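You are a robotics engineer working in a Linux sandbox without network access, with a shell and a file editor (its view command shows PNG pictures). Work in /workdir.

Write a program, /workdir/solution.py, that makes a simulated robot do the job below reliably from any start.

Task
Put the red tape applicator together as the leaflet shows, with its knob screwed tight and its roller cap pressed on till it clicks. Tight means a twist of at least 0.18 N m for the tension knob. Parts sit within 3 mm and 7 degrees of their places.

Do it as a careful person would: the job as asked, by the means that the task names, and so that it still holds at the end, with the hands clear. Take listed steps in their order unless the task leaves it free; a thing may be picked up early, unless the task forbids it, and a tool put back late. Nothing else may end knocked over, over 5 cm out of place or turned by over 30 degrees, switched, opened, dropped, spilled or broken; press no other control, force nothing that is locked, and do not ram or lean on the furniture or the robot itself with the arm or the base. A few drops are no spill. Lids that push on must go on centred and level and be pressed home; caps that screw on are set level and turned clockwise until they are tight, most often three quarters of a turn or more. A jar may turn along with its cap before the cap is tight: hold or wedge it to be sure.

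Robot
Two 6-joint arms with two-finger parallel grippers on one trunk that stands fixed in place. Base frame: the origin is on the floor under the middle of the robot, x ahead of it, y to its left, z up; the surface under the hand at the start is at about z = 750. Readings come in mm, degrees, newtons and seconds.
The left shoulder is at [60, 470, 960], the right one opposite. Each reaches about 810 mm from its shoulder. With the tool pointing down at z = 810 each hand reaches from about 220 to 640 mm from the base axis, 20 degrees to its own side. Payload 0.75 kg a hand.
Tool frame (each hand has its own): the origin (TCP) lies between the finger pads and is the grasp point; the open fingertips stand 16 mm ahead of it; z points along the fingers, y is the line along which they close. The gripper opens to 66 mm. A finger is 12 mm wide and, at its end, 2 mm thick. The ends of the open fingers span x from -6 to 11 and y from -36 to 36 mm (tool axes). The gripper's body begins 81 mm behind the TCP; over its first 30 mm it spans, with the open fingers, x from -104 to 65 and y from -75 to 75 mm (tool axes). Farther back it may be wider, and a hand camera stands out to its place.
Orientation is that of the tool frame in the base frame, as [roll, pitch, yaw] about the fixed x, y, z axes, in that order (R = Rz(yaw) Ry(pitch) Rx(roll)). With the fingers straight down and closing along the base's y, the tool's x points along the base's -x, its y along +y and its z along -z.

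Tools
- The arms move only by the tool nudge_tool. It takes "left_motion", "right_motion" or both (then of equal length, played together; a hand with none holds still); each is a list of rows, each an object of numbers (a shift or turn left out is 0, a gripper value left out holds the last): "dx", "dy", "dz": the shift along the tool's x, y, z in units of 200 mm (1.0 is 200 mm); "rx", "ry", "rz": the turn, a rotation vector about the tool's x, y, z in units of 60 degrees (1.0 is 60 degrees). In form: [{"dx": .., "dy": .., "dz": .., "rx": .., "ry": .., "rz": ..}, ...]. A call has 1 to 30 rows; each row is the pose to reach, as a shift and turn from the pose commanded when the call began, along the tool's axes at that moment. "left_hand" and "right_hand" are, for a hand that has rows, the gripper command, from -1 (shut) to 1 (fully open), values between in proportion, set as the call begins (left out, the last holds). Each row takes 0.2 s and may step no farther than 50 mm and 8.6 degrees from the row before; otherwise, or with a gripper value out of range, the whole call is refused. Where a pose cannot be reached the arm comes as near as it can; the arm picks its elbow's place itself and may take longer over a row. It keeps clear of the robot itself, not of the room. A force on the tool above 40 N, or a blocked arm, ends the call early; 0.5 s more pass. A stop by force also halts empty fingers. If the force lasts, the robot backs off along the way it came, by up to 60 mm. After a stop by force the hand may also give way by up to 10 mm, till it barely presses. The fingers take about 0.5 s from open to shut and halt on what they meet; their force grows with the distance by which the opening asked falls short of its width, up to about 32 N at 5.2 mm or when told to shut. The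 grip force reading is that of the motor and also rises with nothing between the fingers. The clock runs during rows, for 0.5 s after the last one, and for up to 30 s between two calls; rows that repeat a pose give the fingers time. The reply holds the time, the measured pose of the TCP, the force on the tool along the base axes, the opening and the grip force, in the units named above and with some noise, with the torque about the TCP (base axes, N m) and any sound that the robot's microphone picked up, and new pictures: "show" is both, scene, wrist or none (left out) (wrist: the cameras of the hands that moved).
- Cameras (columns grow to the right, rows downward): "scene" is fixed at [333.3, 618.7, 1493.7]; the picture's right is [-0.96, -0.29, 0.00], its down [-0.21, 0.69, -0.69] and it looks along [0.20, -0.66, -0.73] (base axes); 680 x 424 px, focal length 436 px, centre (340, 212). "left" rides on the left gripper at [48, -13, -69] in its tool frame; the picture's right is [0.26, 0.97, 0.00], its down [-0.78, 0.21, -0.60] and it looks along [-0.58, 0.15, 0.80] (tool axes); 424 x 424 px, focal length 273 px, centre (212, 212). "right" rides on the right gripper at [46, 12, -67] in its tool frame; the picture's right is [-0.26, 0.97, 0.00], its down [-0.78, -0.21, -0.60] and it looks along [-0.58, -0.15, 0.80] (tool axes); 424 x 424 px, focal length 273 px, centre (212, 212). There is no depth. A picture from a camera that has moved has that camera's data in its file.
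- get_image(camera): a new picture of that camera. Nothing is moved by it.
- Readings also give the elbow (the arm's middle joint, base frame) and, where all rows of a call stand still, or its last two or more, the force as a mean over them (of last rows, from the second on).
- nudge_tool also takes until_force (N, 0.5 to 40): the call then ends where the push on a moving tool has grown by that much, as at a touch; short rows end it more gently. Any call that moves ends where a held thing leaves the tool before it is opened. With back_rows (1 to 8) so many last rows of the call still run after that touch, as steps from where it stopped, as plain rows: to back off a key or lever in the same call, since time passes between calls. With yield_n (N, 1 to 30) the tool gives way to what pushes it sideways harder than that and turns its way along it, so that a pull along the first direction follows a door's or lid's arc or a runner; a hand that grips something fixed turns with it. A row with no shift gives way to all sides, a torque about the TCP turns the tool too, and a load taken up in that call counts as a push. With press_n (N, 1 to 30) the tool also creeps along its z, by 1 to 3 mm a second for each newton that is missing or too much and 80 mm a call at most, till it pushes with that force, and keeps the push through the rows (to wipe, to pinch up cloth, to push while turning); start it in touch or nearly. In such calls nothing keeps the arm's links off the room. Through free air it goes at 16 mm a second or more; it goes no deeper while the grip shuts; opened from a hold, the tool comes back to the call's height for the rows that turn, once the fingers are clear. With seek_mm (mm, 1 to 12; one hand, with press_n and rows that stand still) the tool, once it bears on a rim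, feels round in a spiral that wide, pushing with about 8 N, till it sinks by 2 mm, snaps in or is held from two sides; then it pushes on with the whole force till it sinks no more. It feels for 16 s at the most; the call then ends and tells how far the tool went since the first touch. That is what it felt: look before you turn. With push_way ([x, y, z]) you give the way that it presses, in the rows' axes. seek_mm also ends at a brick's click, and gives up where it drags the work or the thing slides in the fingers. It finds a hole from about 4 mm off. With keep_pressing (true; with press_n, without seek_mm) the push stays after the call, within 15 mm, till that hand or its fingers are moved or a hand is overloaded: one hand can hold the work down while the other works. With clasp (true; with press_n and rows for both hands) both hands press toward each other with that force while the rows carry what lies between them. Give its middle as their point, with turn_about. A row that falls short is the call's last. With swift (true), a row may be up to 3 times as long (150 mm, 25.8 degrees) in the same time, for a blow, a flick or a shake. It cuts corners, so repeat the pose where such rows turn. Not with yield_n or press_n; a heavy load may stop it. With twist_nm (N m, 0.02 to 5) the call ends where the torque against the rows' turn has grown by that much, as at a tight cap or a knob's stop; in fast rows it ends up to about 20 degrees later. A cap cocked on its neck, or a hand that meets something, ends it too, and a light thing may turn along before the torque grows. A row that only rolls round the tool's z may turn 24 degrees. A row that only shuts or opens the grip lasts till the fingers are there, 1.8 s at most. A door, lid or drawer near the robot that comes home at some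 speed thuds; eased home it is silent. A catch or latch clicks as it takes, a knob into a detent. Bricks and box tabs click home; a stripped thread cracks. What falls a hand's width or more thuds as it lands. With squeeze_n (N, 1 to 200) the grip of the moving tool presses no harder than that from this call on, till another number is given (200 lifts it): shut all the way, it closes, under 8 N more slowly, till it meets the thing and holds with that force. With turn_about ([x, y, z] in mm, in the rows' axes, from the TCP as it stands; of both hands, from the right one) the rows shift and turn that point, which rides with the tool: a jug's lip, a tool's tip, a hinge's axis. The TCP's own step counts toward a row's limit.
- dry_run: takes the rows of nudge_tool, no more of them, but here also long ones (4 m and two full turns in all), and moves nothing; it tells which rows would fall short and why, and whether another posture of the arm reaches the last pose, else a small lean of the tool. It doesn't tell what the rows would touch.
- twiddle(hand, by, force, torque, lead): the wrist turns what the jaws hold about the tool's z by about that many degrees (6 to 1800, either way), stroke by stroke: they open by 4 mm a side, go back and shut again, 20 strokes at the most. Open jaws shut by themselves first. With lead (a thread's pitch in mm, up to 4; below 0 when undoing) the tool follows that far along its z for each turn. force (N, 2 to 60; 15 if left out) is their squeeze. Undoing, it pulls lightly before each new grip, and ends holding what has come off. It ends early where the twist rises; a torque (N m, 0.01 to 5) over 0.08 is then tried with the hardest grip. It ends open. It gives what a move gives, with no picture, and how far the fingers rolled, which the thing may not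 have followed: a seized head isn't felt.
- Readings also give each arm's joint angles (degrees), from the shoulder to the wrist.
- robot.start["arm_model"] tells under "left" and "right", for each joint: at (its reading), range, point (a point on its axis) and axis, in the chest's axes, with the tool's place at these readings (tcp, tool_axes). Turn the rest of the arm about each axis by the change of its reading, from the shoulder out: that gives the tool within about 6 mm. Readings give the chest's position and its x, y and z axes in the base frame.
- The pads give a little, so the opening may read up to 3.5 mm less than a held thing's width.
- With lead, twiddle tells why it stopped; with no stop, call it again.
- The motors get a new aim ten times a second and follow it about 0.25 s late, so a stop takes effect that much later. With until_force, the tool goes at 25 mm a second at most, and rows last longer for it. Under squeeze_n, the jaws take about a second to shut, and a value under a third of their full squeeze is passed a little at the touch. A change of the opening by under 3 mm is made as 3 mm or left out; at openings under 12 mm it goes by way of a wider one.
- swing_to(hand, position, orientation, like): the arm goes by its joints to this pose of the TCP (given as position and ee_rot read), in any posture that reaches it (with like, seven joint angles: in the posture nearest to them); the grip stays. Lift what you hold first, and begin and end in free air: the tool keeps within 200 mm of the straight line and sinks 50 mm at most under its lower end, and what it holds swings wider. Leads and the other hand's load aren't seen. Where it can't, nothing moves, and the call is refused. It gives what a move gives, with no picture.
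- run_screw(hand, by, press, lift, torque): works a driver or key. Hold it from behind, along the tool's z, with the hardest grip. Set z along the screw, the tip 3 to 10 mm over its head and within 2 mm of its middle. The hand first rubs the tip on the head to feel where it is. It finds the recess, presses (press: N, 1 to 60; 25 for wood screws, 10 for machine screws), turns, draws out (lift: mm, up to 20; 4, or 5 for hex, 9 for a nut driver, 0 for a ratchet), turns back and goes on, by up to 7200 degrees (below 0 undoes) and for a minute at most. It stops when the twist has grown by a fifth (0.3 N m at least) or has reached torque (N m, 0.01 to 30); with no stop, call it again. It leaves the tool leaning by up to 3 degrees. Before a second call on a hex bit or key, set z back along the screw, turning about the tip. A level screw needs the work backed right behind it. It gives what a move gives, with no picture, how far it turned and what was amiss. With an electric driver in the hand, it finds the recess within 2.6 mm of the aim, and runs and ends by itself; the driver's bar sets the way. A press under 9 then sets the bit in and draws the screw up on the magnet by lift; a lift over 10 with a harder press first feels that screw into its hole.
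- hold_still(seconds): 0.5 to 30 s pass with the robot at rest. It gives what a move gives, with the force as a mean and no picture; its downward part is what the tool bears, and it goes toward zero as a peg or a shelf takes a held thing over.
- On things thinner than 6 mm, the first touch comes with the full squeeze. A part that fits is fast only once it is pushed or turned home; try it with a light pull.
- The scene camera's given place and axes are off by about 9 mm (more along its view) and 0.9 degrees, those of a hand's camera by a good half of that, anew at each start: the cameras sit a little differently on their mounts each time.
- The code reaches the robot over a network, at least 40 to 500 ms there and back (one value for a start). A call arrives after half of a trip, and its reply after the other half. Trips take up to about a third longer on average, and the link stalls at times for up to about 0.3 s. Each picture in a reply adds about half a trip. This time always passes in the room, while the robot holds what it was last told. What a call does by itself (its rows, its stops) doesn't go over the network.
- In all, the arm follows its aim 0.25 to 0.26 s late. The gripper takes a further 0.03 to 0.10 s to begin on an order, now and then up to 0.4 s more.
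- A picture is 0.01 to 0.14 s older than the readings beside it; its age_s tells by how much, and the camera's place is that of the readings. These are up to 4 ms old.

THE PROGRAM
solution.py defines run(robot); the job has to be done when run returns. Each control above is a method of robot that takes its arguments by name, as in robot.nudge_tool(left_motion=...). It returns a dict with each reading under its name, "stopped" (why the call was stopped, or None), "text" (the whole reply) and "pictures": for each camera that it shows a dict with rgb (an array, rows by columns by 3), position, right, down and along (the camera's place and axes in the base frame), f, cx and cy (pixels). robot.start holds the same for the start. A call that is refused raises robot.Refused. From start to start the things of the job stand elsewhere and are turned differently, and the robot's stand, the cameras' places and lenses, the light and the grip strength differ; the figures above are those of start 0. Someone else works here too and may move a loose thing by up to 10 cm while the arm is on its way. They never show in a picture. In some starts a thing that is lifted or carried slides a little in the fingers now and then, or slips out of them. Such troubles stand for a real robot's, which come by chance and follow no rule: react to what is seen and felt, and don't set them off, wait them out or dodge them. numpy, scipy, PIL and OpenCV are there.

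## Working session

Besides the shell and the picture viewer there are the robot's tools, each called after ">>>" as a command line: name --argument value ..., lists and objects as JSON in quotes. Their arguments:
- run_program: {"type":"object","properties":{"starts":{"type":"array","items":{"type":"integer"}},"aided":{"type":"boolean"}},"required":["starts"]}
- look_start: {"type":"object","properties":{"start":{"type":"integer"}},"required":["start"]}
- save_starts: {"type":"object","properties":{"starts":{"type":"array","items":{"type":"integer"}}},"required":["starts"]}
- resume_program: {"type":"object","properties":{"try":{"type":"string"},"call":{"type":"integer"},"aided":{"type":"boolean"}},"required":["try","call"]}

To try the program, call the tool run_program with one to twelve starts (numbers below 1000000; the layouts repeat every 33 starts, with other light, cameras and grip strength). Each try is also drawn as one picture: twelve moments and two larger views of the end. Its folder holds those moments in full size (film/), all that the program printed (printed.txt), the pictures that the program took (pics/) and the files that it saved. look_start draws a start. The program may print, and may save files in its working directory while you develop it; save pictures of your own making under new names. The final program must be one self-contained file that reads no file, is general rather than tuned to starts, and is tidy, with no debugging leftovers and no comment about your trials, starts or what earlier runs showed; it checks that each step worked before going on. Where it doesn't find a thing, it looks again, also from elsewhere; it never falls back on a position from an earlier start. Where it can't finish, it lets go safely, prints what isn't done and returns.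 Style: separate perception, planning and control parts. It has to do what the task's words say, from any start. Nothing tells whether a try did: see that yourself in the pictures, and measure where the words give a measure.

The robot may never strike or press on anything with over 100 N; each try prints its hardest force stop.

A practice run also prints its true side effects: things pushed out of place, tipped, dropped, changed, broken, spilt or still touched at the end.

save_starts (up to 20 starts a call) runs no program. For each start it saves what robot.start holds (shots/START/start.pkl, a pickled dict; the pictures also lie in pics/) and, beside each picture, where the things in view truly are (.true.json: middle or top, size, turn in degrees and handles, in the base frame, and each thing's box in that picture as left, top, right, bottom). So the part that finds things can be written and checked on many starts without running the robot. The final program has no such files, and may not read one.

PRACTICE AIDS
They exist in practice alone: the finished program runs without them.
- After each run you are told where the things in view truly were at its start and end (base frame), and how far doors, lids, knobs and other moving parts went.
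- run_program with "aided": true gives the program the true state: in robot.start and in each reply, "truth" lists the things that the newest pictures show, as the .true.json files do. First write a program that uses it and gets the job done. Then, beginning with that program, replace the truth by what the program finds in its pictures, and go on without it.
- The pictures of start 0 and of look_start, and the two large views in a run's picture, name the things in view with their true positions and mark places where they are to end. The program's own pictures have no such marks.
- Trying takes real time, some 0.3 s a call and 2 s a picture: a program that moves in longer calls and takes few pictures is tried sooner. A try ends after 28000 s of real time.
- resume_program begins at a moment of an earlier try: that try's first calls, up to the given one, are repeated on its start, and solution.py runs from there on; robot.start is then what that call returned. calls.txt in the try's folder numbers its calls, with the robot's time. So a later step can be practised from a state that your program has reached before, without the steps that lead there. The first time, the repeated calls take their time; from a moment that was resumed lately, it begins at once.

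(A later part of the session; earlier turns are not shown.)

```bash
cd /workdir && cat src/a_geometry.py src/b_things.py src/c_arm.py
```

```text
"""Puts the hand tape applicator together as its leaflet shows.

Lengths are in mm, angles in radians unless a name says otherwise, poses are 4 x 4 matrices in the base frame.
The parts of this file: geometry, models of the things and the robot, perception, planning, control, the job.
"""
from collections import namedtuple
from contextlib import suppress
from copy import copy
from itertools import product

import cv2
import numpy as np
from scipy.spatial.transform import Rotation

DEG = np.pi / 180
BOARD_Z = 758.0
BOARD_SIZE = (330.0, 800.0)
SIDES = {'left': 1, 'right': -1}


class Trouble(Exception):
    """A step did not work out."""


# ---------------------------------------------------------------- geometry

def rot(vector):
    return cv2.Rodrigues(np.array(vector, float))[0]


def pose(position=(0, 0, 0), turn=(0, 0, 0)):
    out = np.eye(4)
    out[:3, :3], out[:3, 3] = rot(turn), position
    return out


def flat(x, y, yaw=0.0, z=BOARD_Z):
    return pose((x, y, z), (0, 0, yaw))


def up(height):
    return pose((0, 0, height))


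def twist(six):
    return pose(six[:3], six[3:])


def untwist(matrix):
    return np.r_[matrix[:3, 3], Rotation.from_matrix(matrix[:3, :3]).as_rotvec()]


def inv(matrix):
    out = np.eye(4)
    out[:3, :3] = matrix[:3, :3].T
    out[:3, 3] = -out[:3, :3] @ matrix[:3, 3]
    return out


def apply(matrix, points):
    return np.asarray(points, float) @ matrix[:3, :3].T + matrix[:3, 3]


def adjoint(matrix):
    """Carries twists out of the frame that the matrix places."""
    turn = matrix[:3, :3]
    return np.block([[turn, np.cross(matrix[:3, 3], turn.T).T], [np.zeros((3, 3)), turn]])


def yaw_of(matrix):
    return np.arctan2(matrix[1, 0], matrix[0, 0])


def lean_of(matrix):
    return np.arccos(min(1.0, abs(matrix[2, 2])))


def level(matrix, z=None):
    """The pose set upright, at its own height or this one."""
    return flat(*matrix[:2, 3], yaw_of(matrix), matrix[2, 3] if z is None else z)


def level_about(matrix, point):
    """The pose set upright by a turn about this point of it."""
    return pose(apply(matrix, point) - apply(level(matrix), point)) @ level(matrix)


def wrap(angle, period=2 * np.pi):
    return (angle + period / 2) % period - period / 2


def norm(vectors):
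    return np.linalg.norm(vectors, axis=-1)


def spread(mm, degrees):
    """Standard deviations of a pose; each argument is one number or one per axis."""
    return np.r_[np.broadcast_to(mm, 3), np.broadcast_to(degrees, 3) * DEG]


def pointing(position, heading, tilt=0.0, roll=0.0):
    """Tool pose with the fingers down, tilted toward the heading, which is also the way its camera looks."""
    return pose(position, (0, 0, heading)) @ pose(turn=(roll, 0, 0)) @ pose(turn=(0, np.pi - tilt, 0))


def between(start, end, share):
    step = untwist(inv(start) @ end)
    return start @ twist(step * share)


def polygon(radius, sides=10, centre=(0, 0)):
    angles = np.arange(sides) * 2 * np.pi / sides
    return radius * np.c_[np.cos(angles), np.sin(angles)] + centre


def rectangle(x0, x1, y0, y1):
    return np.array([(x0, y0), (x1, y0), (x1, y1), (x0, y1)], float)


def at_height(outline, z):
    return np.c_[outline, np.full(len(outline), float(z))]


def loop(points):
    return [(points[i - 1], points[i]) for i in range(len(points))]


class Prism:
    """An upright solid over a convex, counter-clockwise outline."""

    def __init__(self, outline, bottom, top):
        self.outline, self.bottom, self.top = outline, bottom, top
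        self.corners = np.r_[at_height(outline, bottom), at_height(outline, top)]
        along = np.roll(outline, -1, 0) - outline
        outward = np.c_[along[:, 1], -along[:, 0]] / norm(along)[:, None]
        self.normals = np.r_[at_height(outward, 0), [(0, 0, 1), (0, 0, -1)]]
        self.offsets = np.r_[(outward * outline).sum(1), top, -bottom]

    def edges(self):
        low, high = np.split(self.corners, 2)
        return loop(low) + loop(high) + list(zip(low, high))

    def moved(self, matrix):
        other = copy(self)
        other.corners, other.normals = apply(matrix, self.corners), self.normals @ matrix[:3, :3].T
        other.offsets = self.offsets + other.normals @ matrix[:3, 3]
        return other

    def hides(self, eye, points, shrink=0.15):
        room = self.offsets - shrink - self.normals @ eye
        rate = (points - eye) @ self.normals.T
        rate[np.abs(rate) < 1e-9] = 1e-9
        when = room / rate
        return np.where(rate < 0, when, 0).max(1) < np.where(rate > 0, when, 1).min(1).clip(max=1)

    def distance(self, points):
        """A lower bound that is exact in front of each face; negative inside."""
        return (points @ self.normals.T - self.offsets).max(-1)


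# ---------------------------------------------------------------- models of the things

class Shape:
    """A thing with its origin under its middle.

    solids: the prisms that have its colour; others: further ones; edges: the lines that show on it;
    rounds: (centre, radius, bottom, top) of round walls, whose outlines depend on the view;
    period: the turn after which it looks the same, 0 if round.
    """

    def __init__(self, solids, edges, rounds=(), period=0, others=()):
        self.solids, self.bodies, self.edges = solids, solids + list(others), np.array(edges, float)
        self.rounds, self.period = rounds, period * DEG
        self.corners = np.vstack([solid.corners for solid in self.bodies])
        self.height, self.radius = self.corners[:, 2].max(), norm(self.corners[:, :2]).max()
        grid = at_height(np.mgrid[-96:97:12, -96:97:12].reshape(2, -1).T, 1.5)
        self.underside = np.r_[grid[self.distance(grid) < 0] * (1, 1, 0), self.corners[self.corners[:, 2] < 5]]

    def distance(self, points):
        return np.min([solid.distance(points) for solid in self.bodies], 0)

    def edges_from(self, eye):
        sides = []
        for centre, radius, bottom, top in self.rounds:
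            x, y = eye[:2] - centre
            for way in (-1, 1):
                angle = np.arctan2(y, x) + way * np.arccos(min(1, radius / np.hypot(x, y)))
                point = centre + radius * np.array([np.cos(angle), np.sin(angle)])
                sides.append(((*point, bottom), (*point, top)))
        return np.r_[self.edges, np.reshape(sides, (-1, 2, 3))]


class Fallen(Shape):
    """A part at rest otherwise than upright, taken as a thing of its own whose +x end is to be raised.

    rest: the part's pose in these axes; rises: angles of raising after which it settles a step nearer to upright.
    """

    def __init__(self, upright, turns, period, rises):
        turn = pose(turn=Rotation.from_euler('zxy', turns, degrees=True).as_rotvec())
        corners = apply(turn, upright.corners)
        middle = (corners.min(0) + corners.max(0)) / 2
        self.upright, self.rest, self.rises = upright, pose((*-middle[:2], -corners[:, 2].min())) @ turn, rises
        super().__init__([solid.moved(self.rest) for solid in upright.solids], [], period=period)
        self.underside = self.corners

    def edges_from(self, eye):
        return apply(self.rest, self.upright.edges_from(apply(inv(self.rest), eye)))


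def circle(radius, z, centre=(0, 0)):
    return loop(at_height(polygon(radius, 40 if radius > 20 else 24 if radius > 6 else 12, centre), z))


def round_shape(radius, height, bore):
    edges = circle(radius, 0) + circle(radius, height) + circle(bore, 0) + circle(bore, height)
    return Shape([Prism(polygon(radius, 24), 0, height)], edges, [(np.zeros(2), radius, 0, height)])


def box_shape(length, width, height):
    solid = Prism(rectangle(-length / 2, length / 2, -width / 2, width / 2), 0, height)
    return Shape([solid], solid.edges(), period=180)


def grip_shape():
    """A channel that is open below."""
    solid = Prism(rectangle(-34.75, 34.75, -6.2, 6.2), 0, 41.4)
    slot = Prism(rectangle(-34.75, 34.75, -1.75, 1.75), 0, 34.5)
    return Shape([solid], solid.edges() + slot.edges(), period=180)


def bar_shape():
    """The edges across its ends count several times, as they alone show how it sits in the fingers."""
    face = [(8.3, 0), (9.8, 4), (9.8, 56), (8.3, 60), (-8.3, 60), (-9.8, 56), (-9.8, 4), (-8.3, 0)]
    near, far = (np.array([(x, y, z) for x, z in face]) for y in (-1.45, 1.45))
    across = [(near[k], far[k]) for k in (0, 1, 3, 4, 6, 7)]
    solids = [Prism(rectangle(-x, x, -1.45, 1.45), z, 60 - z) for x, z in face[:2]]
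    return Shape(solids, loop(near) + loop(far) + 4 * across, period=360)


def knob_shape():
    body = Prism(polygon(16, 12), 4.1, 16)
    edges = body.edges() + circle(4.25, 16) + circle(4.25, 0) + circle(9, 0) + circle(9, 4.1)
    return Shape([body, Prism(polygon(9, 12), 0, 4.1)], edges, period=30)


def tape_shape():
    outer, inner = polygon(50.55, 64), polygon(38.3, 64)
    solids = [Prism(np.r_[outer[np.arange(k - 5, k + 1)], inner[[k, k - 5]]], 0, 48) for k in range(0, 64, 4)]
    edges = circle(50.55, 0) + circle(50.55, 48) + circle(40.7, 48) + circle(37.9, 48)
    return Shape(solids, edges, [(np.zeros(2), 50.55, 0, 48)])


def cap_shape():
    solids = [Prism(polygon(7.5, 24), 0, 11.9), Prism(polygon(5.3, 24), 0, 14)]
    return Shape(solids, circle(7.5, 0) + circle(7.5, 11.9) + circle(3, 0), [(np.zeros(2), 7.5, 0, 11.9)])


def hub_shape():
    solids = [Prism(polygon(43, 40), 0, 3), Prism(polygon(11, 24), 0, 53)]
    solids += [Prism(outline, 0, top) for half, top in ((37.1, 34), (33, 42.3))
               for outline in (rectangle(-half, half, -1.4, 1.4), rectangle(-1.4, 1.4, -half, half))]
    edges = circle(43, 3) + circle(43, 0) + circle(11, 53) + circle(4.5, 53)
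    for quarter, y in product(range(4), (-1.4, 1.4)):
        fin = [(11, y, 42.3), (33, y, 42.3), (37.1, y, 34), (37.1, y, 3)]
        edges += loop(apply(flat(0, 0, quarter * 90 * DEG, 0), fin))[1:]
    return Shape(solids, edges, period=90)


SPINDLE, SPINDLE_TOP = np.array([-25.13, -11.37]), 83.0
PIN, PIN_TOP = np.array([58.03, 10.6]), 65.8
SOCKET, SOCKET_TOP = np.array([71.0, 41.7]), 19.7
NOTCH, NOTCH_FLOOR = np.array([-21.12, 50.0]), 55.67
PLATE_TOP = 2.85


def frame_shape():
    plate = np.array([(85, 51.25), (-85, 51.25), (-79.09, 0.74), (-57.02, -41.3), (-25.17, -51.25), (4.84, -39.28),
                      (72.65, 0.54), (85.3, 34.65)])
    socket = Prism(rectangle(57.15, 84.75, 36.28, 47.06), PLATE_TOP, SOCKET_TOP)
    wall = [(-80.8, PLATE_TOP), (-80.8, 61.67), (-57.53, 61.67), (-57.53, NOTCH_FLOOR), (15.29, NOTCH_FLOOR),
            (15.29, 61.67), (42.47, 61.67), (42.47, PLATE_TOP)]
    inner, outer = (np.array([(x, y, z) for x, z in wall]) for y in (48.74, 51.25))
    edges = (loop(at_height(plate, PLATE_TOP)) + loop(at_height(plate, 0)) + socket.edges()[4:]
             + loop(at_height(rectangle(60.5, 81.5, 39.78, 43.67), SOCKET_TOP))
             + loop(inner)[1:] + loop(outer)[1:] + list(zip(inner, outer))[1:-1]
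             + circle(3.15, SPINDLE_TOP, SPINDLE) + circle(2.12, PIN_TOP, PIN))
    solids = [Prism(plate, 0, PLATE_TOP), socket] + [
        Prism(rectangle(x0, x1, 48.74, 51.25), 0, top)
        for x0, x1, top in ((-80.8, 42.47, NOTCH_FLOOR), (-80.8, -57.53, 61.67), (15.29, 42.47, 61.67))]
    rods = [(SPINDLE, 3.83, 20, SPINDLE_TOP - 2), (PIN, 2.87, 20, PIN_TOP - 2)]
    others = [Prism(polygon(radius - 0.1, 12, centre), 0, top + 1) for centre, radius, _, top in rods]
    return Shape(solids, edges, rods, 360, others)


SHAPES = {
    'frame': frame_shape(),
    'ring': round_shape(16, 8, 4.5),
    'hub': hub_shape(),
    'tape': tape_shape(),
    'collar': round_shape(13.05, 8, 4.45),
    'knob': knob_shape(),
    'roller': round_shape(11, 54, 3.5),
    'cap': cap_shape(),
    'holder': box_shape(69.8, 49.8, 20),
    'bar': bar_shape(),
    'grip': grip_shape(),
}
FALLEN = {
    'ring on its side': Fallen(SHAPES['ring'], (0, 0, 90), 180, (75, 65)),
    'hub on its side': Fallen(SHAPES['hub'], (45, 0, 116.6), 360, (106, 96, 86)),
    'tape on its side': Fallen(SHAPES['tape'], (0, 0, 90), 180, (90, 80, 70)),
    'collar on its side': Fallen(SHAPES['collar'], (0, 0, 90), 180, (75, 65)),
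    'knob on its side': Fallen(SHAPES['knob'], (15, 0, 90), 360, (85, 77, 70)),
    'knob on its head': Fallen(SHAPES['knob'], (15, 0, 180), 30, (90, 84, 78)),
    'roller on its side': Fallen(SHAPES['roller'], (0, 0, 90), 180, (90, 85)),
    'cap on its side': Fallen(SHAPES['cap'], (0, 0, 90), 360, (85, 75)),
    'cap on its rim': Fallen(SHAPES['cap'], (0, 0, 141), 360, (55, 65)),
    'cap on its head': Fallen(SHAPES['cap'], (0, 0, 180), 0, (85, 75)),
    'grip on its side': Fallen(SHAPES['grip'], (0, 90, 0), 360, (90,)),
    'grip on its end': Fallen(SHAPES['grip'], (0, 0, 90), 360, (90, 80, 70)),
}
SHAPES.update(FALLEN)


def part_of(name):
    return name.split()[0]


def rests_of(name):
    """The names of all ways in which this thing may rest, the upright one first."""
    return [other for other in SHAPES if part_of(other) == part_of(name)]


# In the leaflet's order: where on the frame each part goes, the height of its seat, and the height of what guides it.
SEATS = {
    'ring': (SPINDLE, PLATE_TOP, SPINDLE_TOP),
    'hub': (SPINDLE, PLATE_TOP + 8, SPINDLE_TOP),
    'tape': (SPINDLE, PLATE_TOP + 11, PLATE_TOP + 50.3),
    'collar': (SPINDLE, PLATE_TOP + 61, SPINDLE_TOP),
    'knob': (SPINDLE, PLATE_TOP + 69, SPINDLE_TOP),
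    'roller': (PIN, PLATE_TOP, PIN_TOP),
    'cap': (PIN, PLATE_TOP + 54.5, PIN_TOP),
    'bar': (SOCKET, PLATE_TOP, SOCKET_TOP),
    'grip': (NOTCH, 22.3, NOTCH_FLOOR),
}


class Scene:
    """Where the things are: loose ones in the base frame, mounted ones in the frame's axes.

    brace: the pose of the hand that holds the frame down, while it does; mishaps: tool poses at setbacks.
    """

    def __init__(self):
        self.board, self.loose, self.mounted, self.brace, self.mishaps = None, {}, {}, None, []

    def places(self, **supposed):
        loose = {**self.loose, **supposed}
        on_frame = self.mounted.items() if 'frame' in loose else ()
        return {**loose, **{name: loose['frame'] @ seat for name, seat in on_frame}}

    def others(self, *names, **supposed):
        parts = [part_of(name) for name in (*names, *supposed)]
        return [(name, place) for name, place in self.places(**supposed).items() if part_of(name) not in parts]

    def riders(self, name):
        """The things that go along with this one."""
        return {'frame': list(self.mounted), 'holder': ['bar'] * ('bar' in self.loose)}.get(name, [])

    def supposing(self, name, place):
        """A copy in which a loose thing stands elsewhere."""
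        other, change = copy(self), place @ inv(self.loose[name])
        other.loose = {key: change @ old if key in (name, *self.riders(name)) else old for key, old in self.loose.items()}
        return other

    def within_board(self, points):
        """How far inside the board's border these points lie."""
        local = (points[..., :2] - self.board[:2, 3]) @ self.board[:2, :2]
        return (np.array(BOARD_SIZE) / 2 - np.abs(local)).min(-1)


# ---------------------------------------------------------------- model of the robot

MOUNTS = {'left': pose((47.9, -12.6, -69.7), np.array([-31.18, -24.0, 72.42]) * DEG),
          'right': pose((47.9, 12.6, -69.5), np.array([-25.69, -33.39, 100.8]) * DEG)}
FULL_OPENING = 66.0
STAND_FRONT, STAND_TOP = 150, 880
TIP = np.array([4.0, 0.0, 16.0])


def finger_front(depth):
    return 8.86 + 0.204 * depth


def finger_corners(opening, depth):
    """Corners of the cross-section of the finger on the tool's +y side, this far behind its end."""
    inner, outer = opening / 2 + 0.1 * depth, opening / 2 + 2.12 + 0.429 * depth
    return np.array([(x, y, TIP[2] - depth) for x in (finger_front(depth), -0.89 - 0.361 * depth)
                     for y in (inner - 0.045, outer)])


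def finger_points(opening):
    corners = np.array([finger_corners(opening, depth) for depth in (0, 3, 6, 10, 14, 19, 25, 32, 40, 50, 60, 70)])
    points = np.concatenate([corners, (corners[:, :2] + corners[:, 2:]) / 2], 1).reshape(-1, 3)
    return np.r_[points, points * (1, -1, 1)]


BODY_POINTS = np.r_[np.mgrid[-104:65:13j, -75:75:11j, -81:-81:1j].reshape(3, -1).T,
                    np.mgrid[-104:90:5j, -75:75:4j, -160:-120:2j].reshape(3, -1).T,
                    np.mgrid[36:64:3j, -36:36:6j, -57:-57:1j].reshape(3, -1).T]
# A closer outline: the fingers' rail, the boxes before and behind it, and the wrist.
HAND_OUTLINE = np.vstack([np.mgrid[x0:x1:5j, -y:y:9j, z0:z1:3j].reshape(3, -1).T for x0, x1, y, z0, z1 in (
    (-28, 28, 75, -111, -81), (-104, -28, 25, -132, -81), (28, 65, 30, -100, -57), (-36, 36, 36, -220, -111))])


def hand_points(opening, held):
    """Points on the outside of the hand and of what it holds."""
    load = [apply(held[1], SHAPES[held[0]].underside)] if held else []
    return np.vstack([finger_points(opening)[::3], BODY_POINTS, *load])


class Arm:
    """Kinematics of one arm: as its motors read, and as it truly stands once calibrated."""
    JOINTS = [0, 1, 3, 4, 5, 6]
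    HAND_LENGTH = 200.0
    # Expected errors of the joints' zeros, the shoulder's place and the tool's place.
    ERROR_SPREAD = np.r_[np.array([1, 0.7, 0.7, 2.5, 1.5, 2.5]) * DEG, spread(3, 0.4), spread(0.8, 0.3)]

    def __init__(self, start, side):
        model, chest = start['arm_model'][side], np.array(start['chest position'])
        self.side = side
        self.rest = np.radians(model['at'])[self.JOINTS]
        self.limits = np.radians(model['range'])[self.JOINTS]
        self.points = np.array(model['point'])[self.JOINTS] + chest
        self.axes = np.array(model['axis'])[self.JOINTS]
        self.axes /= norm(self.axes)[:, None]
        self.tool = pose(model['tcp'] + chest, Rotation.from_matrix(np.transpose(model['tool_axes'])).as_rotvec())
        self.shoulder = self.points[1]
        self.errors = np.zeros(18)
        self.mount, self.board_tone = MOUNTS[side], None

    def chain(self, joints):
        """The tool's pose as read, and each joint's twist in the base frame."""
        place, axes, points = np.eye(4), [], []
        for axis, point, angle in zip(self.axes, self.points, joints - self.rest):
            axes.append(place[:3, :3] @ axis)
            points.append(apply(place, point))
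            step = pose(turn=axis * angle)
            step[:3, 3] = point - step[:3, :3] @ point
            place = place @ step
        return place @ self.tool, np.c_[np.cross(points, axes), axes].T

    def jacobian(self, joints):
        """Shift and turn of the tool along the base axes for each joint."""
        place, twists = self.chain(joints)
        return adjoint(pose(-place[:3, 3])) @ twists

    def unchain(self, goal, joints):
        """Joints near the given ones that read as this pose, or None."""
        weight = spread(1, 200 / DEG)
        for _ in range(30):
            place, twists = self.chain(joints)
            miss = untwist(goal @ inv(place))
            miss[:3] = goal[:3, 3] - place[:3, 3]
            if norm(miss * weight) < 0.01:
                return joints
            rate = weight[:, None] * (adjoint(pose(-place[:3, 3])) @ twists)
            step = np.linalg.solve(rate.T @ rate + 4 * np.eye(6), rate.T @ (miss * weight))
            joints = joints + step / max(1, np.abs(step).max() / 0.4)
        return None

    def read(self, reply):
        """The joints, taken from the tool's pose, which is read more finely than they are."""
        joints = np.radians(reply[self.side + '_joint angles'])[self.JOINTS]
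        turn = Rotation.from_euler('xyz', reply[self.side + '_ee_rot'], degrees=True).as_rotvec()
        finer = self.unchain(pose(reply[self.side + '_position'], turn), joints)
        return joints if finer is None else finer

    def base_error(self):
        return pose(self.shoulder) @ twist(self.errors[6:12]) @ pose(-self.shoulder)

    def place(self, joints):
        return self.base_error() @ self.chain(joints + self.errors[:6])[0] @ twist(self.errors[12:])

    def error_twists(self, joints):
        """How each of the calibrated errors moves the hand."""
        place, twists = self.chain(joints + self.errors[:6])
        return np.c_[twists, adjoint(pose(self.shoulder)), adjoint(place)]

    def stretch(self, goal):
        """Distance from the shoulder to the wrist."""
        return norm(goal[..., :3, 3] - self.HAND_LENGTH * goal[..., :3, 2] - self.shoulder)

    def solve(self, goal, near=None, spare=8):
        """Joints that truly bring the tool to the goal, with so many degrees to spare, or None."""
        seed = near
        if near is None:
            x, y, _ = goal[:3, 3] - self.HAND_LENGTH * goal[:3, 2] - self.shoulder
            seed = np.array([-np.arctan2(y, x) * np.sign(-self.axes[0, 2]), 25 * DEG, 85 * DEG, 0, 70 * DEG, 0])
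            seed[5] = untwist(inv(self.chain(seed)[0]) @ goal)[5] * np.sign(self.axes[5] @ self.tool[:3, 2])
        joints = self.unchain(inv(self.base_error()) @ goal @ inv(twist(self.errors[12:])), seed + self.errors[:6])
        if joints is None:
            return None
        joints = joints - self.errors[:6]
        if near is None:
            joints[5] = wrap(joints[5])
        margin = np.minimum((8, 2, 8, 8, 8, 8), spare) * DEG
        inside = (joints > self.limits[:, 0] + margin) & (joints < self.limits[:, 1] - margin)
        return joints if inside.all() else None
```

```bash
cd /workdir && cat src/d_perception.py
```

```text
# ---------------------------------------------------------------- perception

def sample(image, pixels):
    where = (pixels - 0.5).astype(np.float32)
    return cv2.remap(image, where[..., 0], where[..., 1], cv2.INTER_LINEAR, borderMode=cv2.BORDER_REPLICATE)


def find_edges(image, pixels, normals, reach, polarity=None):
    """Offset along each normal to the best step in the image, and that step's size."""
    offsets = np.arange(-reach - 1.5, reach + 1.51, 0.5)
    lines = pixels[:, None] + offsets[:, None] * normals[:, None]
    profile = sum(sample(image, lines + k * (normals[:, None, ::-1] * (-1, 1))) for k in (-1, 0, 1)) / 3
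    steps, offsets = profile[:, 3:] - profile[:, :-3], (offsets[3:] + offsets[:-3]) / 2
    steps = norm(steps) if polarity is None else steps * polarity[:, None]
    before, here, after = steps[:, :-2], steps[:, 1:-1], steps[:, 2:]
    score = np.where((here >= before) & (here > after), here * np.exp(-0.5 * (offsets[1:-1] / reach) ** 2), 0)
    best = np.arange(len(pixels)), score.argmax(1)
    bend = np.minimum(before[best] - 2 * here[best] + after[best], -1e-9)
    fine = np.clip(0.5 * (before[best] - after[best]) / bend, -1, 1) * 0.5
    return offsets[1:-1][best[1]] + fine, np.where(score[best] > 0, here[best], 0)


class Picture:
    """A hand camera's picture; the camera's place follows the arm's calibration."""

    def __init__(self, arm, reply, held=None):
        data = reply['pictures'][arm.side]
        self.arm, self.joints, self.opening = arm, arm.read(reply), reply[arm.side + '_gripper_width']
        self.raw, self.focal, self.centre = data['rgb'], data['f'], np.array([data['cx'], data['cy']])
        self.size, self.held = np.array(self.raw.shape[1::-1]), held

    def foreseen(self, **state):
        """This camera's geometry with the hand in another state."""
        other = copy(self)
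        vars(other).update(state)
        return other

    def smooth(self, blur=0.5):
        return cv2.GaussianBlur(self.raw.astype(np.float32), (0, 0), blur)

    def tool(self):
        return self.arm.place(self.joints)

    def camera(self):
        return self.tool() @ self.arm.mount

    def project(self, points):
        """Pixels of points given in the camera's axes."""
        return points[..., :2] / np.maximum(points[..., 2:], 1) * self.focal + self.centre

    def rays(self, pixels):
        return np.c_[(pixels - self.centre) / self.focal, np.ones(len(pixels))]

    def on_plane(self, pixel, z):
        camera = self.camera()
        ray = camera[:3, :3] @ self.rays(np.array([pixel]))[0]
        return camera[:3, 3] + ray * (z - camera[2, 3]) / min(ray[2], -0.05)

    def silhouette(self, clouds, grow=0):
        """Mask of the convex hulls of these point sets, given in the camera's axes."""
        mask = np.zeros(self.raw.shape[:2], np.uint8)
        for cloud in clouds:
            hull = cv2.convexHull(((self.project(cloud) - 0.5).clip(-3000, 3000) * 8).round().astype(np.int32))
            cv2.fillConvexPoly(mask, hull, 1, shift=3)
        return cv2.dilate(mask, np.ones((2 * grow + 1,) * 2, np.uint8)) > 0

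    def covered(self, but=None):
        """Where the hand itself, or what it holds, is in the way."""
        finger = np.r_[finger_corners(self.opening, 0), finger_corners(self.opening, 50),
                       finger_corners(self.opening, 78)[2:]]
        block = np.array(list(product((0, 28), self.opening / 2 + np.array([5, 45]), (-56, -46))))
        clouds = [part * (1, way, 1) for part in (finger, block) for way in (1, -1)]
        if self.held and self.held[0] != but:
            clouds += [apply(self.held[1], solid.corners) for solid in SHAPES[self.held[0]].bodies]
        return self.silhouette([apply(inv(self.arm.mount), cloud) for cloud in clouds], 4)

    def before_fingers(self, points):
        x, _, z = apply(self.arm.mount, points).T
        return x > finger_front((TIP[2] - z).clip(0, 15))

    def shows(self, pixels, covered):
        inside = ((pixels > 4) & (pixels < self.size - 4)).all(-1)
        column, row = np.moveaxis(np.where(inside[..., None], pixels, 0).astype(int), -1, 0)
        return inside & ~covered[row, column]

    def edge_rates(self, points, normals):
        """How far edge points move along their normals for a twist in the camera's axes."""
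        rate = np.c_[normals, -(normals * points[:, :2]).sum(1) / points[:, 2]] * self.focal / points[:, 2:]
        return np.c_[rate, np.cross(points, rate)]


def fit_mount(picture):
    """Finds how the camera sits on the hand from the outlines of the open fingers."""
    lines = []
    for way in (1, -1):
        near, far = (finger_corners(picture.opening, depth) * (1, way, 1) for depth in (0, 1))
        for start, step, lengths, outward in ((near[1], far[1] - near[1], np.linspace(2, 26, 25), -way),
                                              (near[2], far[2] - near[2], np.linspace(2, 45, 30), way),
                                              (near[0], near[2] - near[0], np.linspace(0.15, 0.85, 12), way)):
            lines += [(start + step * length, start + step * (length + 0.01 * outward)) for length in lengths]

    def outline(mount):
        points = apply(inv(mount), lines)
        pixels = picture.project(points)
        along = pixels[:, 1] - pixels[:, 0]
        return points[:, 0], pixels[:, 0], along[:, ::-1] * (-1, 1) / norm(along)[:, None]

    nominal = MOUNTS[picture.arm.side]
    points, _, normals = outline(nominal)
    shifts = np.array(list(product(range(-10, 11), range(-10, 11), range(-16, 17, 2))), float)
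    pixels, light = picture.project(points - shifts[:, None]), np.log(picture.smooth(1.5).max(2) + 12)
    contrast = (sample(light, pixels + 4 * normals) - sample(light, pixels - 4 * normals)).clip(-0.3, 0.5)
    error = np.r_[shifts[contrast.sum(1).argmax()], 0, 0, 0]
    grey, prior = picture.smooth(0.6).mean(2), np.diag(spread((3, 3, 6), 0.3) ** -2)
    for reach in (6, 4, 4, 3, 3, 2, 2, 2, 2):
        points, pixels, normals = outline(nominal @ twist(error))
        image, least = (np.log(grey + 12), 0.15) if reach > 3 else (grey, 6)
        offset, step = find_edges(image, pixels, normals, reach, np.ones(len(pixels)))
        weight = 3 * (step > least) * (pixels < picture.size - 3).all(1) / (1 + (4 * offset / reach) ** 2)
        rate = -picture.edge_rates(points, normals)
        error += np.linalg.solve(rate.T * weight @ rate + prior, rate.T @ (weight * offset) - prior @ error)
    return nominal @ twist(error), np.mean((step > least) & (np.abs(offset) < 0.6))


def tones(picture):
    """Logarithms of red over green, blue over green and green."""
    red, green, blue = np.log(picture.smooth(0.8) + 8).transpose(2, 0, 1)
    return np.dstack([red - green, blue - green, green])


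def over(value, level, width=0.06):
    return np.clip((value - level) / width + 0.5, 0, 1)


def likeness(picture, name):
    """For each pixel, from 0 to 1, how much its colour is that of the named thing."""
    name = part_of(name)
    if name == 'frame':
        red, green, blue = picture.smooth(0.8).transpose(2, 0, 1)
        return over(np.minimum(red - green, red - 2 * green + blue) / (red + 15), 0.12, 0.2)
    red, blue, light = (tones(picture) - picture.arm.board_tone).transpose(2, 0, 1)
    grey = over(blue - red, 0.14, 0.14) * over(0.48, blue) * over(red, -0.3) * over(0.1, red)
    if name == 'ring':
        return over(-0.3, red, 0.4) * over(0.3, blue, 0.2)
    if name == 'cap':
        return over(blue, 0.42, 0.3) * over(-0.15, red)
    if name == 'hub':
        return grey * over(light, -1.15, 0.3)
    if name in ('knob', 'roller'):
        return np.maximum(grey * over(-0.35, light, 0.2).clip(0.6), over(-1.3, light, 0.3) * over(0.2, red))
    if name == 'tape':
        return np.maximum(over(red - blue, 0.25, 0.2) * over(blue, -0.65, 0.2) * over(0.35, red), grey)
    if name == 'holder':
        return over(red + 0.35 * blue, 0.035, 0.04) * over(0.3, red) * over(0.3, np.abs(blue)) * over(0, light, 0.2)
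    yellow = over(-0.33 if name == 'collar' else -0.42, blue, 0.35)
    return np.maximum(yellow, over(light, 0.5, 0.2)) if name == 'collar' else yellow


def belief(mm, degrees, axes=np.eye(4)):
    """Inverse covariance of a thing's pose, from its spreads along and about axes that are placed on the thing."""
    carry = adjoint(inv(axes))
    return carry.T * spread(mm, degrees) ** -2.0 @ carry


class Sight:
    """How a thing at a given pose shows in a picture, where the hand and other things may hide it."""

    def __init__(self, picture, scene, name, place):
        self.picture, self.scene, self.name, self.shape, self.place = picture, scene, name, SHAPES[name], place
        self.camera, self.covered = picture.camera(), picture.covered(but=name)

    def visible_edges(self):
        """Edge points in the camera's axes, their pixels and normals, and on which side an outline has the thing."""
        seen = inv(self.camera) @ self.place
        eye, project = inv(seen)[:3, 3], self.picture.project
        edges = self.shape.edges_from(eye)
        ends = project(apply(seen, edges))
        counts = np.clip(norm(ends[:, 1] - ends[:, 0]) / 3, 1, 100).round().astype(int)
        index = np.repeat(np.arange(len(edges)), counts)
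        share = (np.arange(len(index)) - (np.cumsum(counts) - counts)[index] + 0.5) / counts[index]
        own = edges[index, 0] + share[:, None] * (edges[index, 1] - edges[index, 0])
        points = apply(seen, own)
        keep = self.picture.shows(project(points), self.covered) & (points[:, 2] > 20)
        if self.picture.held and self.picture.held[0] == self.name:
            keep |= self.picture.shows(project(points), self.covered & False) & self.picture.before_fingers(points)
        for solid in self.shape.bodies:
            keep &= ~solid.hides(eye, own)
        for name, place in self.scene.others(**{self.name: self.place}):
            change = inv(place) @ self.place
            for solid in SHAPES[name].bodies:
                keep &= ~solid.hides(apply(change, eye), apply(change, own), -1.0)
        points, along = points[keep], (ends[:, 1] - ends[:, 0])[index[keep]]
        pixels, normals = project(points), along[:, ::-1] * (-1, 1) / (norm(along)[:, None] + 1e-9)
        beside = [apply(inv(seen), self.picture.rays(pixels + way * 0.7 * normals) * 2000) for way in (1, -1)]
        hits = [np.any([solid.hides(eye, far, 0) for solid in self.shape.solids], 0) for far in beside]
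        return points, pixels, normals, hits[0] * 1.0 - hits[1]

    def rates(self, points, normals):
        return self.picture.edge_rates(points, normals) @ adjoint(inv(self.camera) @ self.place)

    def doubt(self, point):
        """How uncertain a fit would leave this point of the thing."""
        points, _, normals, polarity = self.visible_edges()
        rate, carry = self.rates(points, normals), adjoint(pose(-np.asarray(point)))[:3]
        information = rate.T * np.where(polarity != 0, 0.5, 0.2) @ rate
        return np.sqrt(np.trace(carry @ np.linalg.inv(information + belief(3, 1.5)) @ carry.T))


class Fit(Sight):
    """A thing's pose in a picture, found by laying its model's edges on those that show.

    place: the pose; information: its inverse covariance in the thing's axes, from the picture alone;
    count: its edge points in view; agreement: the share of them that lie on an edge of the picture;
    support: that share of its outline.
    """

    def __init__(self, picture, scene, name, guess, prior, coarse=(8, 6, 4, 3), by_colour=True):
        super().__init__(picture, scene, name, guess)
        self.guess, self.count, self.support, self.agreement, self.information = guess, 0, 0.0, 0.0, np.zeros((6, 6))
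        self.colour, self.likeness = picture.smooth(), likeness(picture, name) if by_colour and name != 'bar' else None
        for reach in tuple(coarse) + (2.5, 2, 1.5, 1.5, 1.2):
            points, pixels, normals, polarity = self.visible_edges()
            if len(points) < 8:
                return
            offset, found = self.measure(pixels, normals, polarity, reach)
            rate = self.rates(points, normals)
            weight = found / (1 + ((2 if reach > 2.5 else 4) * offset / reach) ** 2) / (0.4 * reach) ** 2
            self.information = rate.T * weight @ rate
            pull = rate.T @ (weight * offset) + prior @ untwist(inv(self.place) @ guess)
            self.place = self.place @ twist(np.linalg.solve(self.information + prior, pull))
        close = found & (np.abs(offset) < 0.7)
        self.count, self.agreement = len(close), close.mean()
        self.support = (close[polarity != 0].sum() + self.agreement) / (np.count_nonzero(polarity) + 1)

    def quality(self):
        return self.support + self.agreement

    def holds(self, count, share):
        return self.count >= count and min(self.support, self.agreement) >= share

    def measure(self, pixels, normals, polarity, reach):
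        if reach > 2.5 and self.likeness is not None:
            offset, step = find_edges(self.likeness, pixels, normals, reach, polarity)
            return offset, step > 0.1
        offset, step = find_edges(self.colour, pixels, normals, reach)
        return offset, step > 5


def best_fit(picture, scene, name, guess, prior):
    """The better of the fits from this guess with and without a search by colour."""
    fits = [Fit(picture, scene, name, guess, prior)]
    if not fits[0].holds(0, 0.85):
        fits += [Fit(picture, scene, name, guess, prior, coarse, False) for coarse in ((), (5, 4, 3))]
    return max(fits, key=Fit.quality)


def fit_seated(picture, scene, name, seat):
    """The fit of a part in its seat, where the bar leans to either side and the knob may be turned."""
    turns = {'bar': [(0, 0, 0), (4, 0, 0), (-4, 0, 0)], 'knob': [(0, 0, 0), (0, 0, 10), (0, 0, -10)]}.get(name, [(0, 0, 0)])
    return max((best_fit(picture, scene, name, seat @ pose(turn=np.radians(turn)), belief((2, 2, 1.5), (3, 3, 8)))
                for turn in turns), key=Fit.quality)


def fit_held(picture, pad, known):
    """The fit of the held thing; it has slid down or swung round between the pads only if that shows clearly."""
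    name, held = picture.held
    axes, firm, big = inv(held) @ pose(pad), 0.3 if name == 'bar' else 1, name == 'frame'
    loose = belief((1.5, 0.3 * firm, 1.5), (1.5, 3, 6) if big else (0.7 * firm, 2, firm), axes)

    def fit(slide, swing):
        guess = picture.tool() @ pose(pad + (0, 0, slide), (0, swing * DEG, 0)) @ pose(-pad) @ held
        return Fit(picture, Scene(), name, guess, loose, (16, 12, 10, 8, 6, 4, 3) if big else (5, 4, 3), big)

    def pixels(found):
        return picture.project(apply(inv(found.camera) @ found.place, found.shape.corners))

    if known:
        best = Fit(picture, Scene(), name, picture.tool() @ held, belief(0.15, (0.4, 0.2, 0.4), axes), (), False)
    else:
        best = best_fit(picture, Scene(), name, picture.tool() @ held, loose)
    for good, least, options in ((1.55, 0, product((0, 4, 8, -4), (0, 7, -7))),
                                 (1, 1.3, product((0, 7, -7), range(-90, 91, 9)))):
        if best.quality() < good:
            other = max((fit(*option) for option in options), key=lambda found: found.quality() * (found.count > 20))
            gain, apart = other.quality() - best.quality(), norm(pixels(other) - pixels(best)).max()
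            clear = (gain > (0.35 if known else 0.1) and apart > 3) or (gain > 0.5 and other.quality() > 1.75)
            if clear and other.quality() > least:
                best = other
    return best


def tape_offset(picture, spot, rise=0):
    """How far the mounted tape's top is seen from where it belongs, round a spindle at this spot."""
    tape = flat(*spot, 0, BOARD_Z + SEATS['tape'][1])
    fits = [best_fit(picture, Scene(), 'tape', up(z) @ tape, belief((5, 5, 1.5 + z / 2), 0.5 + z / 4)) for z in {0, rise}]
    return apply(max(fits, key=Fit.quality).place, (0, 0, 48)) - apply(tape, (0, 0, 48))


def fit_knob(picture, guess):
    """The fit of the knob on the spindle, or None; it stands out poorly, so the tape round it is found first."""
    prior = belief((1, 1, 2), (0.5, 0.5, 6))
    for shift in ((0, 0), *polygon(8, 6)):
        near = pose((*shift, 0) + tape_offset(picture, guess[:2, 3] + shift)) @ guess
        fit = max((Fit(picture, Scene(), 'knob', near @ flat(0, 0, yaw * DEG, 0), prior, (5, 4, 3), False)
                   for yaw in (0, 10, -10)), key=Fit.quality)
        if fit.holds(30, 0.55):
            return fit
    return None


GRID = 2.0
WORK_AREA = np.dstack(np.meshgrid(np.arange(130, 780, GRID), np.arange(-640, 640, GRID)))


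def from_above(pictures, images, area, z):
    """Weighted sum of these images, laid on a level plane, and the sum of the weights."""
    total, weights = 0, 0
    for picture, image in zip(pictures, images):
        points = apply(inv(picture.camera()), np.dstack([area, np.full(area.shape[:2], z)]))
        pixels = picture.project(points)
        weight = np.float32(picture.shows(pixels, picture.covered()) * (300 / norm(points)) ** 2)
        total, weights = total + (sample(image, pixels).T * weight.T).T, weights + weight
    return total, weights


def board_tone(pictures):
    """The board's colour to this camera: the median over the middle of the work area."""
    total, weights = from_above(pictures, map(tones, pictures), WORK_AREA[150:-150, 70:-100], BOARD_Z)
    return np.median(total[weights > 0] / weights[weights > 0, None], 0).astype(np.float32)


def find_board(pictures):
    """Pose of the rectangle along whose border the colour steps most clearly from the board's to another."""
    total, weights = from_above(pictures, [tones(p) - p.arm.board_tone for p in pictures], WORK_AREA, BOARD_Z)
    unlike = np.minimum(norm(total / (weights[..., None] + 1e-6) / (0.1, 0.1, 0.5)), 1.5)
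    unlike = np.where(weights > 0, unlike, 0.5).astype(np.float32)
    area, found = np.dstack(np.mgrid[-230:231, -120:121][::-1]) * GRID, []
    for yaw in np.arange(-8, 8.1, 0.5) * DEG:
        outside = (np.abs(area @ rot((0, 0, yaw))[:2, :2]) - np.array(BOARD_SIZE) / 2).max(2)
        border = np.float32(np.clip(outside / GRID, -1, 1) * np.exp(-(outside / 8) ** 2))
        score = cv2.filter2D(unlike - 0.5, -1, border, borderType=cv2.BORDER_CONSTANT)
        found.append((score.max(), flat(*WORK_AREA.reshape(-1, 2)[score.argmax()], yaw)))
    return max(found, key=lambda entry: entry[0])[1]


def spots(pictures, name, allowed, count):
    """The likeliest places of a thing, at any turn: its colour fills its sections, and not the ring around them."""
    shape, likes, score = SHAPES[name], [likeness(picture, name) for picture in pictures], 0
    steps = int((shape.radius + 12) / GRID)
    radius = norm(np.dstack(np.mgrid[-steps:steps + 1, -steps:steps + 1])) * GRID
    rows, columns = (np.flatnonzero(allowed.any(axis)) for axis in (1, 0))
    window = np.s_[max(rows[0] - steps, 0):rows[-1] + steps, max(columns[0] - steps, 0):columns[-1] + steps]
    area, radii = WORK_AREA[window], np.arange(0, shape.radius + 3, 1.0)
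    heights = [1.5] if name == 'frame' else shape.height * np.array([0.25 if name in FALLEN else 0.03, 0.5, 0.8])
    for z in heights:
        share = [np.mean(shape.distance(at_height(polygon(r, 60), z)) < 0) for r in radii]
        total, weights = from_above(pictures, likes, area, BOARD_Z + z)
        reach = radii[np.flatnonzero(share)[-1]]
        for sign, kernel in ((1, np.interp(radius, radii, share)), (-0.8, (radius > reach + 2) & (radius < reach + 11))):
            filled, seen = (cv2.filter2D(image, -1, np.float32(kernel / kernel.sum())) for image in (total, weights))
            score = score + sign * filled / (seen + 0.15) / len(heights)
    score, found = np.where(allowed[window], score, 0), []
    while len(found) < count and score.max() > 0.12:
        found.append(area.reshape(-1, 2)[score.argmax()])
        score[norm(area - found[-1]) < shape.radius + 8] = 0
    return found


def matches(picture, scene, name, guesses, leeway):
    """Slides the thing's silhouette over its colour, from each guess; gives (score, pose) pairs, the best first."""
    shape, back, clear = SHAPES[name], inv(picture.camera()), np.float32(~picture.covered())
    pad, found = 450, []
    like, clear = np.pad(likeness(picture, name) * clear, pad), np.pad(clear, pad)
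    layers = [(solid.corners, 1.0) for solid in shape.solids]
    if name == 'frame':
        layers += [(apply(seat, SHAPES[part].corners), 0.0) for part, seat in scene.mounted.items()]
    for guess in guesses:
        seen = back @ guess
        middle = apply(seen, (0, 0, shape.height / 4))
        scale = picture.focal / max(middle[2], 50)
        reach, band = min(int(leeway * scale) + 1, 150), int((45 if name == 'frame' else max(0.2 * shape.radius, 4)) * scale) + 1
        layers.sort(key=lambda layer: (layer[0][:, 2].max() > 5, -norm(apply(seen, layer[0].mean(0)))))
        clouds = [picture.project(apply(seen, corners)) for corners, _ in layers]
        low, high = np.vstack(clouds).min(0).astype(int) - band - 1, np.vstack(clouds).max(0).astype(int) + band + 2
        (x0, y0), (x1, y1) = low - reach + pad, high + reach + pad
        if min(x0, y0) < 0 or max(x1, y1) > len(like):
            continue
        inside, whole = np.zeros((2, *(high - low)[::-1]), np.float32)
        for cloud, (_, value) in zip(clouds, layers):
            hull = cv2.convexHull(((cloud - 0.5 - low) * 8).astype(np.int32))
            cv2.fillConvexPoly(inside, hull, value, shift=3)
            cv2.fillConvexPoly(whole, hull, 1.0, shift=3)
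        stamps = inside, cv2.dilate(whole, np.ones((2 * band + 1,) * 2)) - inside
        filled, shown = ([cv2.matchTemplate(image[y0:y1, x0:x1], stamp, cv2.TM_CCORR) for stamp in stamps]
                         for image in (like, clear))
        sizes = [0.85 * part + 0.15 * stamp.sum() + 1e-6 for part, stamp in zip(shown, stamps)]
        score = filled[0] / (sizes[0] + filled[1]) if name == 'frame' else filled[0] / sizes[0] - filled[1] / sizes[1]
        _, best, _, shift = cv2.minMaxLoc(score)
        spot = picture.on_plane(picture.project(middle) + shift - reach, BOARD_Z + shape.height / 4)
        found.append((best, flat(*spot[:2], yaw_of(guess))))
    return sorted(found, key=lambda entry: -entry[0])


def turned(name, spot, step):
    """The thing's poses on this spot, in steps of so many degrees."""
    return [flat(*spot, yaw) for yaw in np.arange(0, SHAPES[name].period or DEG, step * DEG)]


def locate(picture, scene, name, spot, rough=False):
    """The best fit of a thing that stands near this spot, or None; rough is for an arm not yet calibrated."""
    shape, fits, guesses = SHAPES[name], [], turned(name, spot, 20)
    prior = belief(25, 7) if rough else belief((6, 6, 1.5), (0.4, 0.4, 8))
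    coarse = (24, 18, 14, 12, 10, 8, 6, 5, 4, 3)[0 if rough else 3 if name == 'frame' else 7:]
    tries, apart = (9, 5 * DEG) if name == 'hub' else (4, min(25 * DEG, shape.period / 4))
    for leeway in (100, 40) if name == 'frame' else [max(0.7 * shape.radius, 8)]:
        guesses = [place for _, place in matches(picture, scene, name, guesses, leeway)[:8]]
    guesses = turned(name, guesses[0][:2, 3], 10) if guesses else []
    for score, place in matches(picture, scene, name, guesses, max(0.3 * shape.radius, 5)):
        fresh = all(abs(wrap(yaw_of(place) - yaw_of(fit.guess), shape.period)) > apart for fit in fits)
        if score > 0.25 and fresh and len(fits) < tries and all(fit.agreement < 0.9 for fit in fits):
            fits.append(Fit(picture, scene, name, place, prior, coarse))
            fits[-1].merit = score + fits[-1].support + 2 * fits[-1].agreement
    fits = [fit for fit in fits if (fit.holds(100, 0.68) if name == 'frame' else fit.count > 14 and fit.support > 0.55)]
    return max(fits, key=lambda fit: fit.merit, default=None)


def find_frame(picture, scene, guess=None):
    """The frame's fit, at the guess or wherever else in this picture it is, or None."""
    if guess is not None:
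        fit = Fit(picture, scene, 'frame', guess, belief(6, 2), (12, 8, 6, 4, 3))
        if fit.holds(80, 0.72):
            return fit
    allowed = np.ones(WORK_AREA.shape[:2], bool) if scene.board is None else scene.within_board(WORK_AREA) > -40
    for spot in spots([picture], 'frame', allowed, 3):
        fit = locate(picture, scene, 'frame', spot, rough=scene.board is None)
        if fit:
            return fit
    return None


def find_thing(pictures, scene, name):
    """The best fit of a thing in any of these pictures, or None."""
    allowed, fits = scene.within_board(WORK_AREA) > -25, []
    for other, place in scene.others(name, 'bar'):
        allowed &= norm(WORK_AREA - place[:2, 3]) > (30 if other in ('frame', 'grip') else SHAPES[other].radius)
    for spot in spots(pictures, name, allowed, 3):
        middle = np.array([*spot, BOARD_Z + SHAPES[name].height / 2])
        views = [p for p in pictures if p.shows(p.project(apply(inv(p.camera()), middle)), p.covered())]
        views.sort(key=lambda picture: norm(picture.camera()[:3, 3] - middle))
        fits += [locate(picture, scene, name, spot) for picture in views[:3]]
    return max(filter(None, fits), key=lambda fit: fit.merit, default=None)


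def find_anyhow(picture, scene, name):
    """The fit of a thing in whichever rest explains most of this picture's edges, or None."""
    fits = [find_thing([picture], scene, rest) for rest in rests_of(name)]
    log('   anyhow', [fit and (fit.name[-4:], fit.merit, fit.count, fit.support, fit.agreement) for fit in fits])  #D
    return max(filter(None, fits), key=lambda fit: fit.count * np.exp(2 * fit.merit), default=None)


class Calibration:
    """Finds both arms' errors from sightings of the frame, which lies flat on the board."""
    NOISE = np.diag(spread(0.25, 0.08) ** 2)

    def __init__(self, arms):
        self.arms, self.sightings, self.stands = list(arms), [], []

    def add(self, fit, moved=False):
        """Takes a sighting in, as of the frame where it last stood or, if that fits far better, in a new place."""
        if not fit.holds(0, 0.7):
            return
        seen = inv(fit.camera) @ fit.place
        carry = adjoint(seen)
        scatter = carry @ np.linalg.inv(fit.information + 1e-6 * np.eye(6)) @ carry.T + self.NOISE
        sighting = (fit.picture.arm, fit.picture.joints, seen, np.linalg.cholesky(np.linalg.inv(scatter)).T)
        errors, stands, sightings, trials = [arm.errors for arm in self.arms], self.stands, self.sightings, []
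        for anew in (False, True)[moved or not stands:]:
            self.restore(errors, stands + [level(fit.place, BOARD_Z)] * anew, sightings)
            self.sightings = sightings + [(*sighting, len(self.stands) - 1)]
            trials.append((self.solve() + 25 * anew, [arm.errors for arm in self.arms], self.stands, self.sightings))
        self.restore(*min(trials, key=lambda trial: trial[0])[1:])
        self.solve()

    def restore(self, errors, stands, sightings):
        self.stands, self.sightings = stands, sightings
        for arm, error in zip(self.arms, errors):
            arm.errors = error

    def solve(self):
        size = 36 + 3 * len(self.stands)
        prior = np.r_[Arm.ERROR_SPREAD, Arm.ERROR_SPREAD, np.full(size - 36, 1e3)] ** -2
        for leniency in (1e4, 1e3, 200, 50, 25, 25, 25):
            state = np.r_[self.arms[0].errors, self.arms[1].errors, np.zeros(size - 36)]
            normal, pull, cost = np.diag(prior), -prior * state, prior @ state ** 2
            for arm, joints, seen, whiten, stand in self.sightings:
                back, first = inv(arm.place(joints) @ arm.mount), 18 * self.arms.index(arm)
                miss = whiten @ untwist(seen @ inv(back @ self.stands[stand]))
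                twists = np.c_[-arm.error_twists(joints), adjoint(self.stands[stand])[:, (0, 1, 5)]]
                rate, index = whiten @ adjoint(back) @ twists, np.r_[first:first + 18, 36 + 3 * stand + np.arange(3)]
                weight = 1 / (1 + miss @ miss / leniency)
                normal[np.ix_(index, index)] += weight * rate.T @ rate
                pull[index] += weight * rate.T @ miss
                cost -= leniency * np.log(weight)
            step = np.linalg.solve(normal, pull)
            for arm, change in zip(self.arms, (step[:18], step[18:36])):
                arm.errors = arm.errors + change
            self.stands = [place @ flat(*change, z=0) for place, change in zip(self.stands, step[36:].reshape(-1, 3))]
        self.covariance = np.linalg.inv(normal)
        return cost
```

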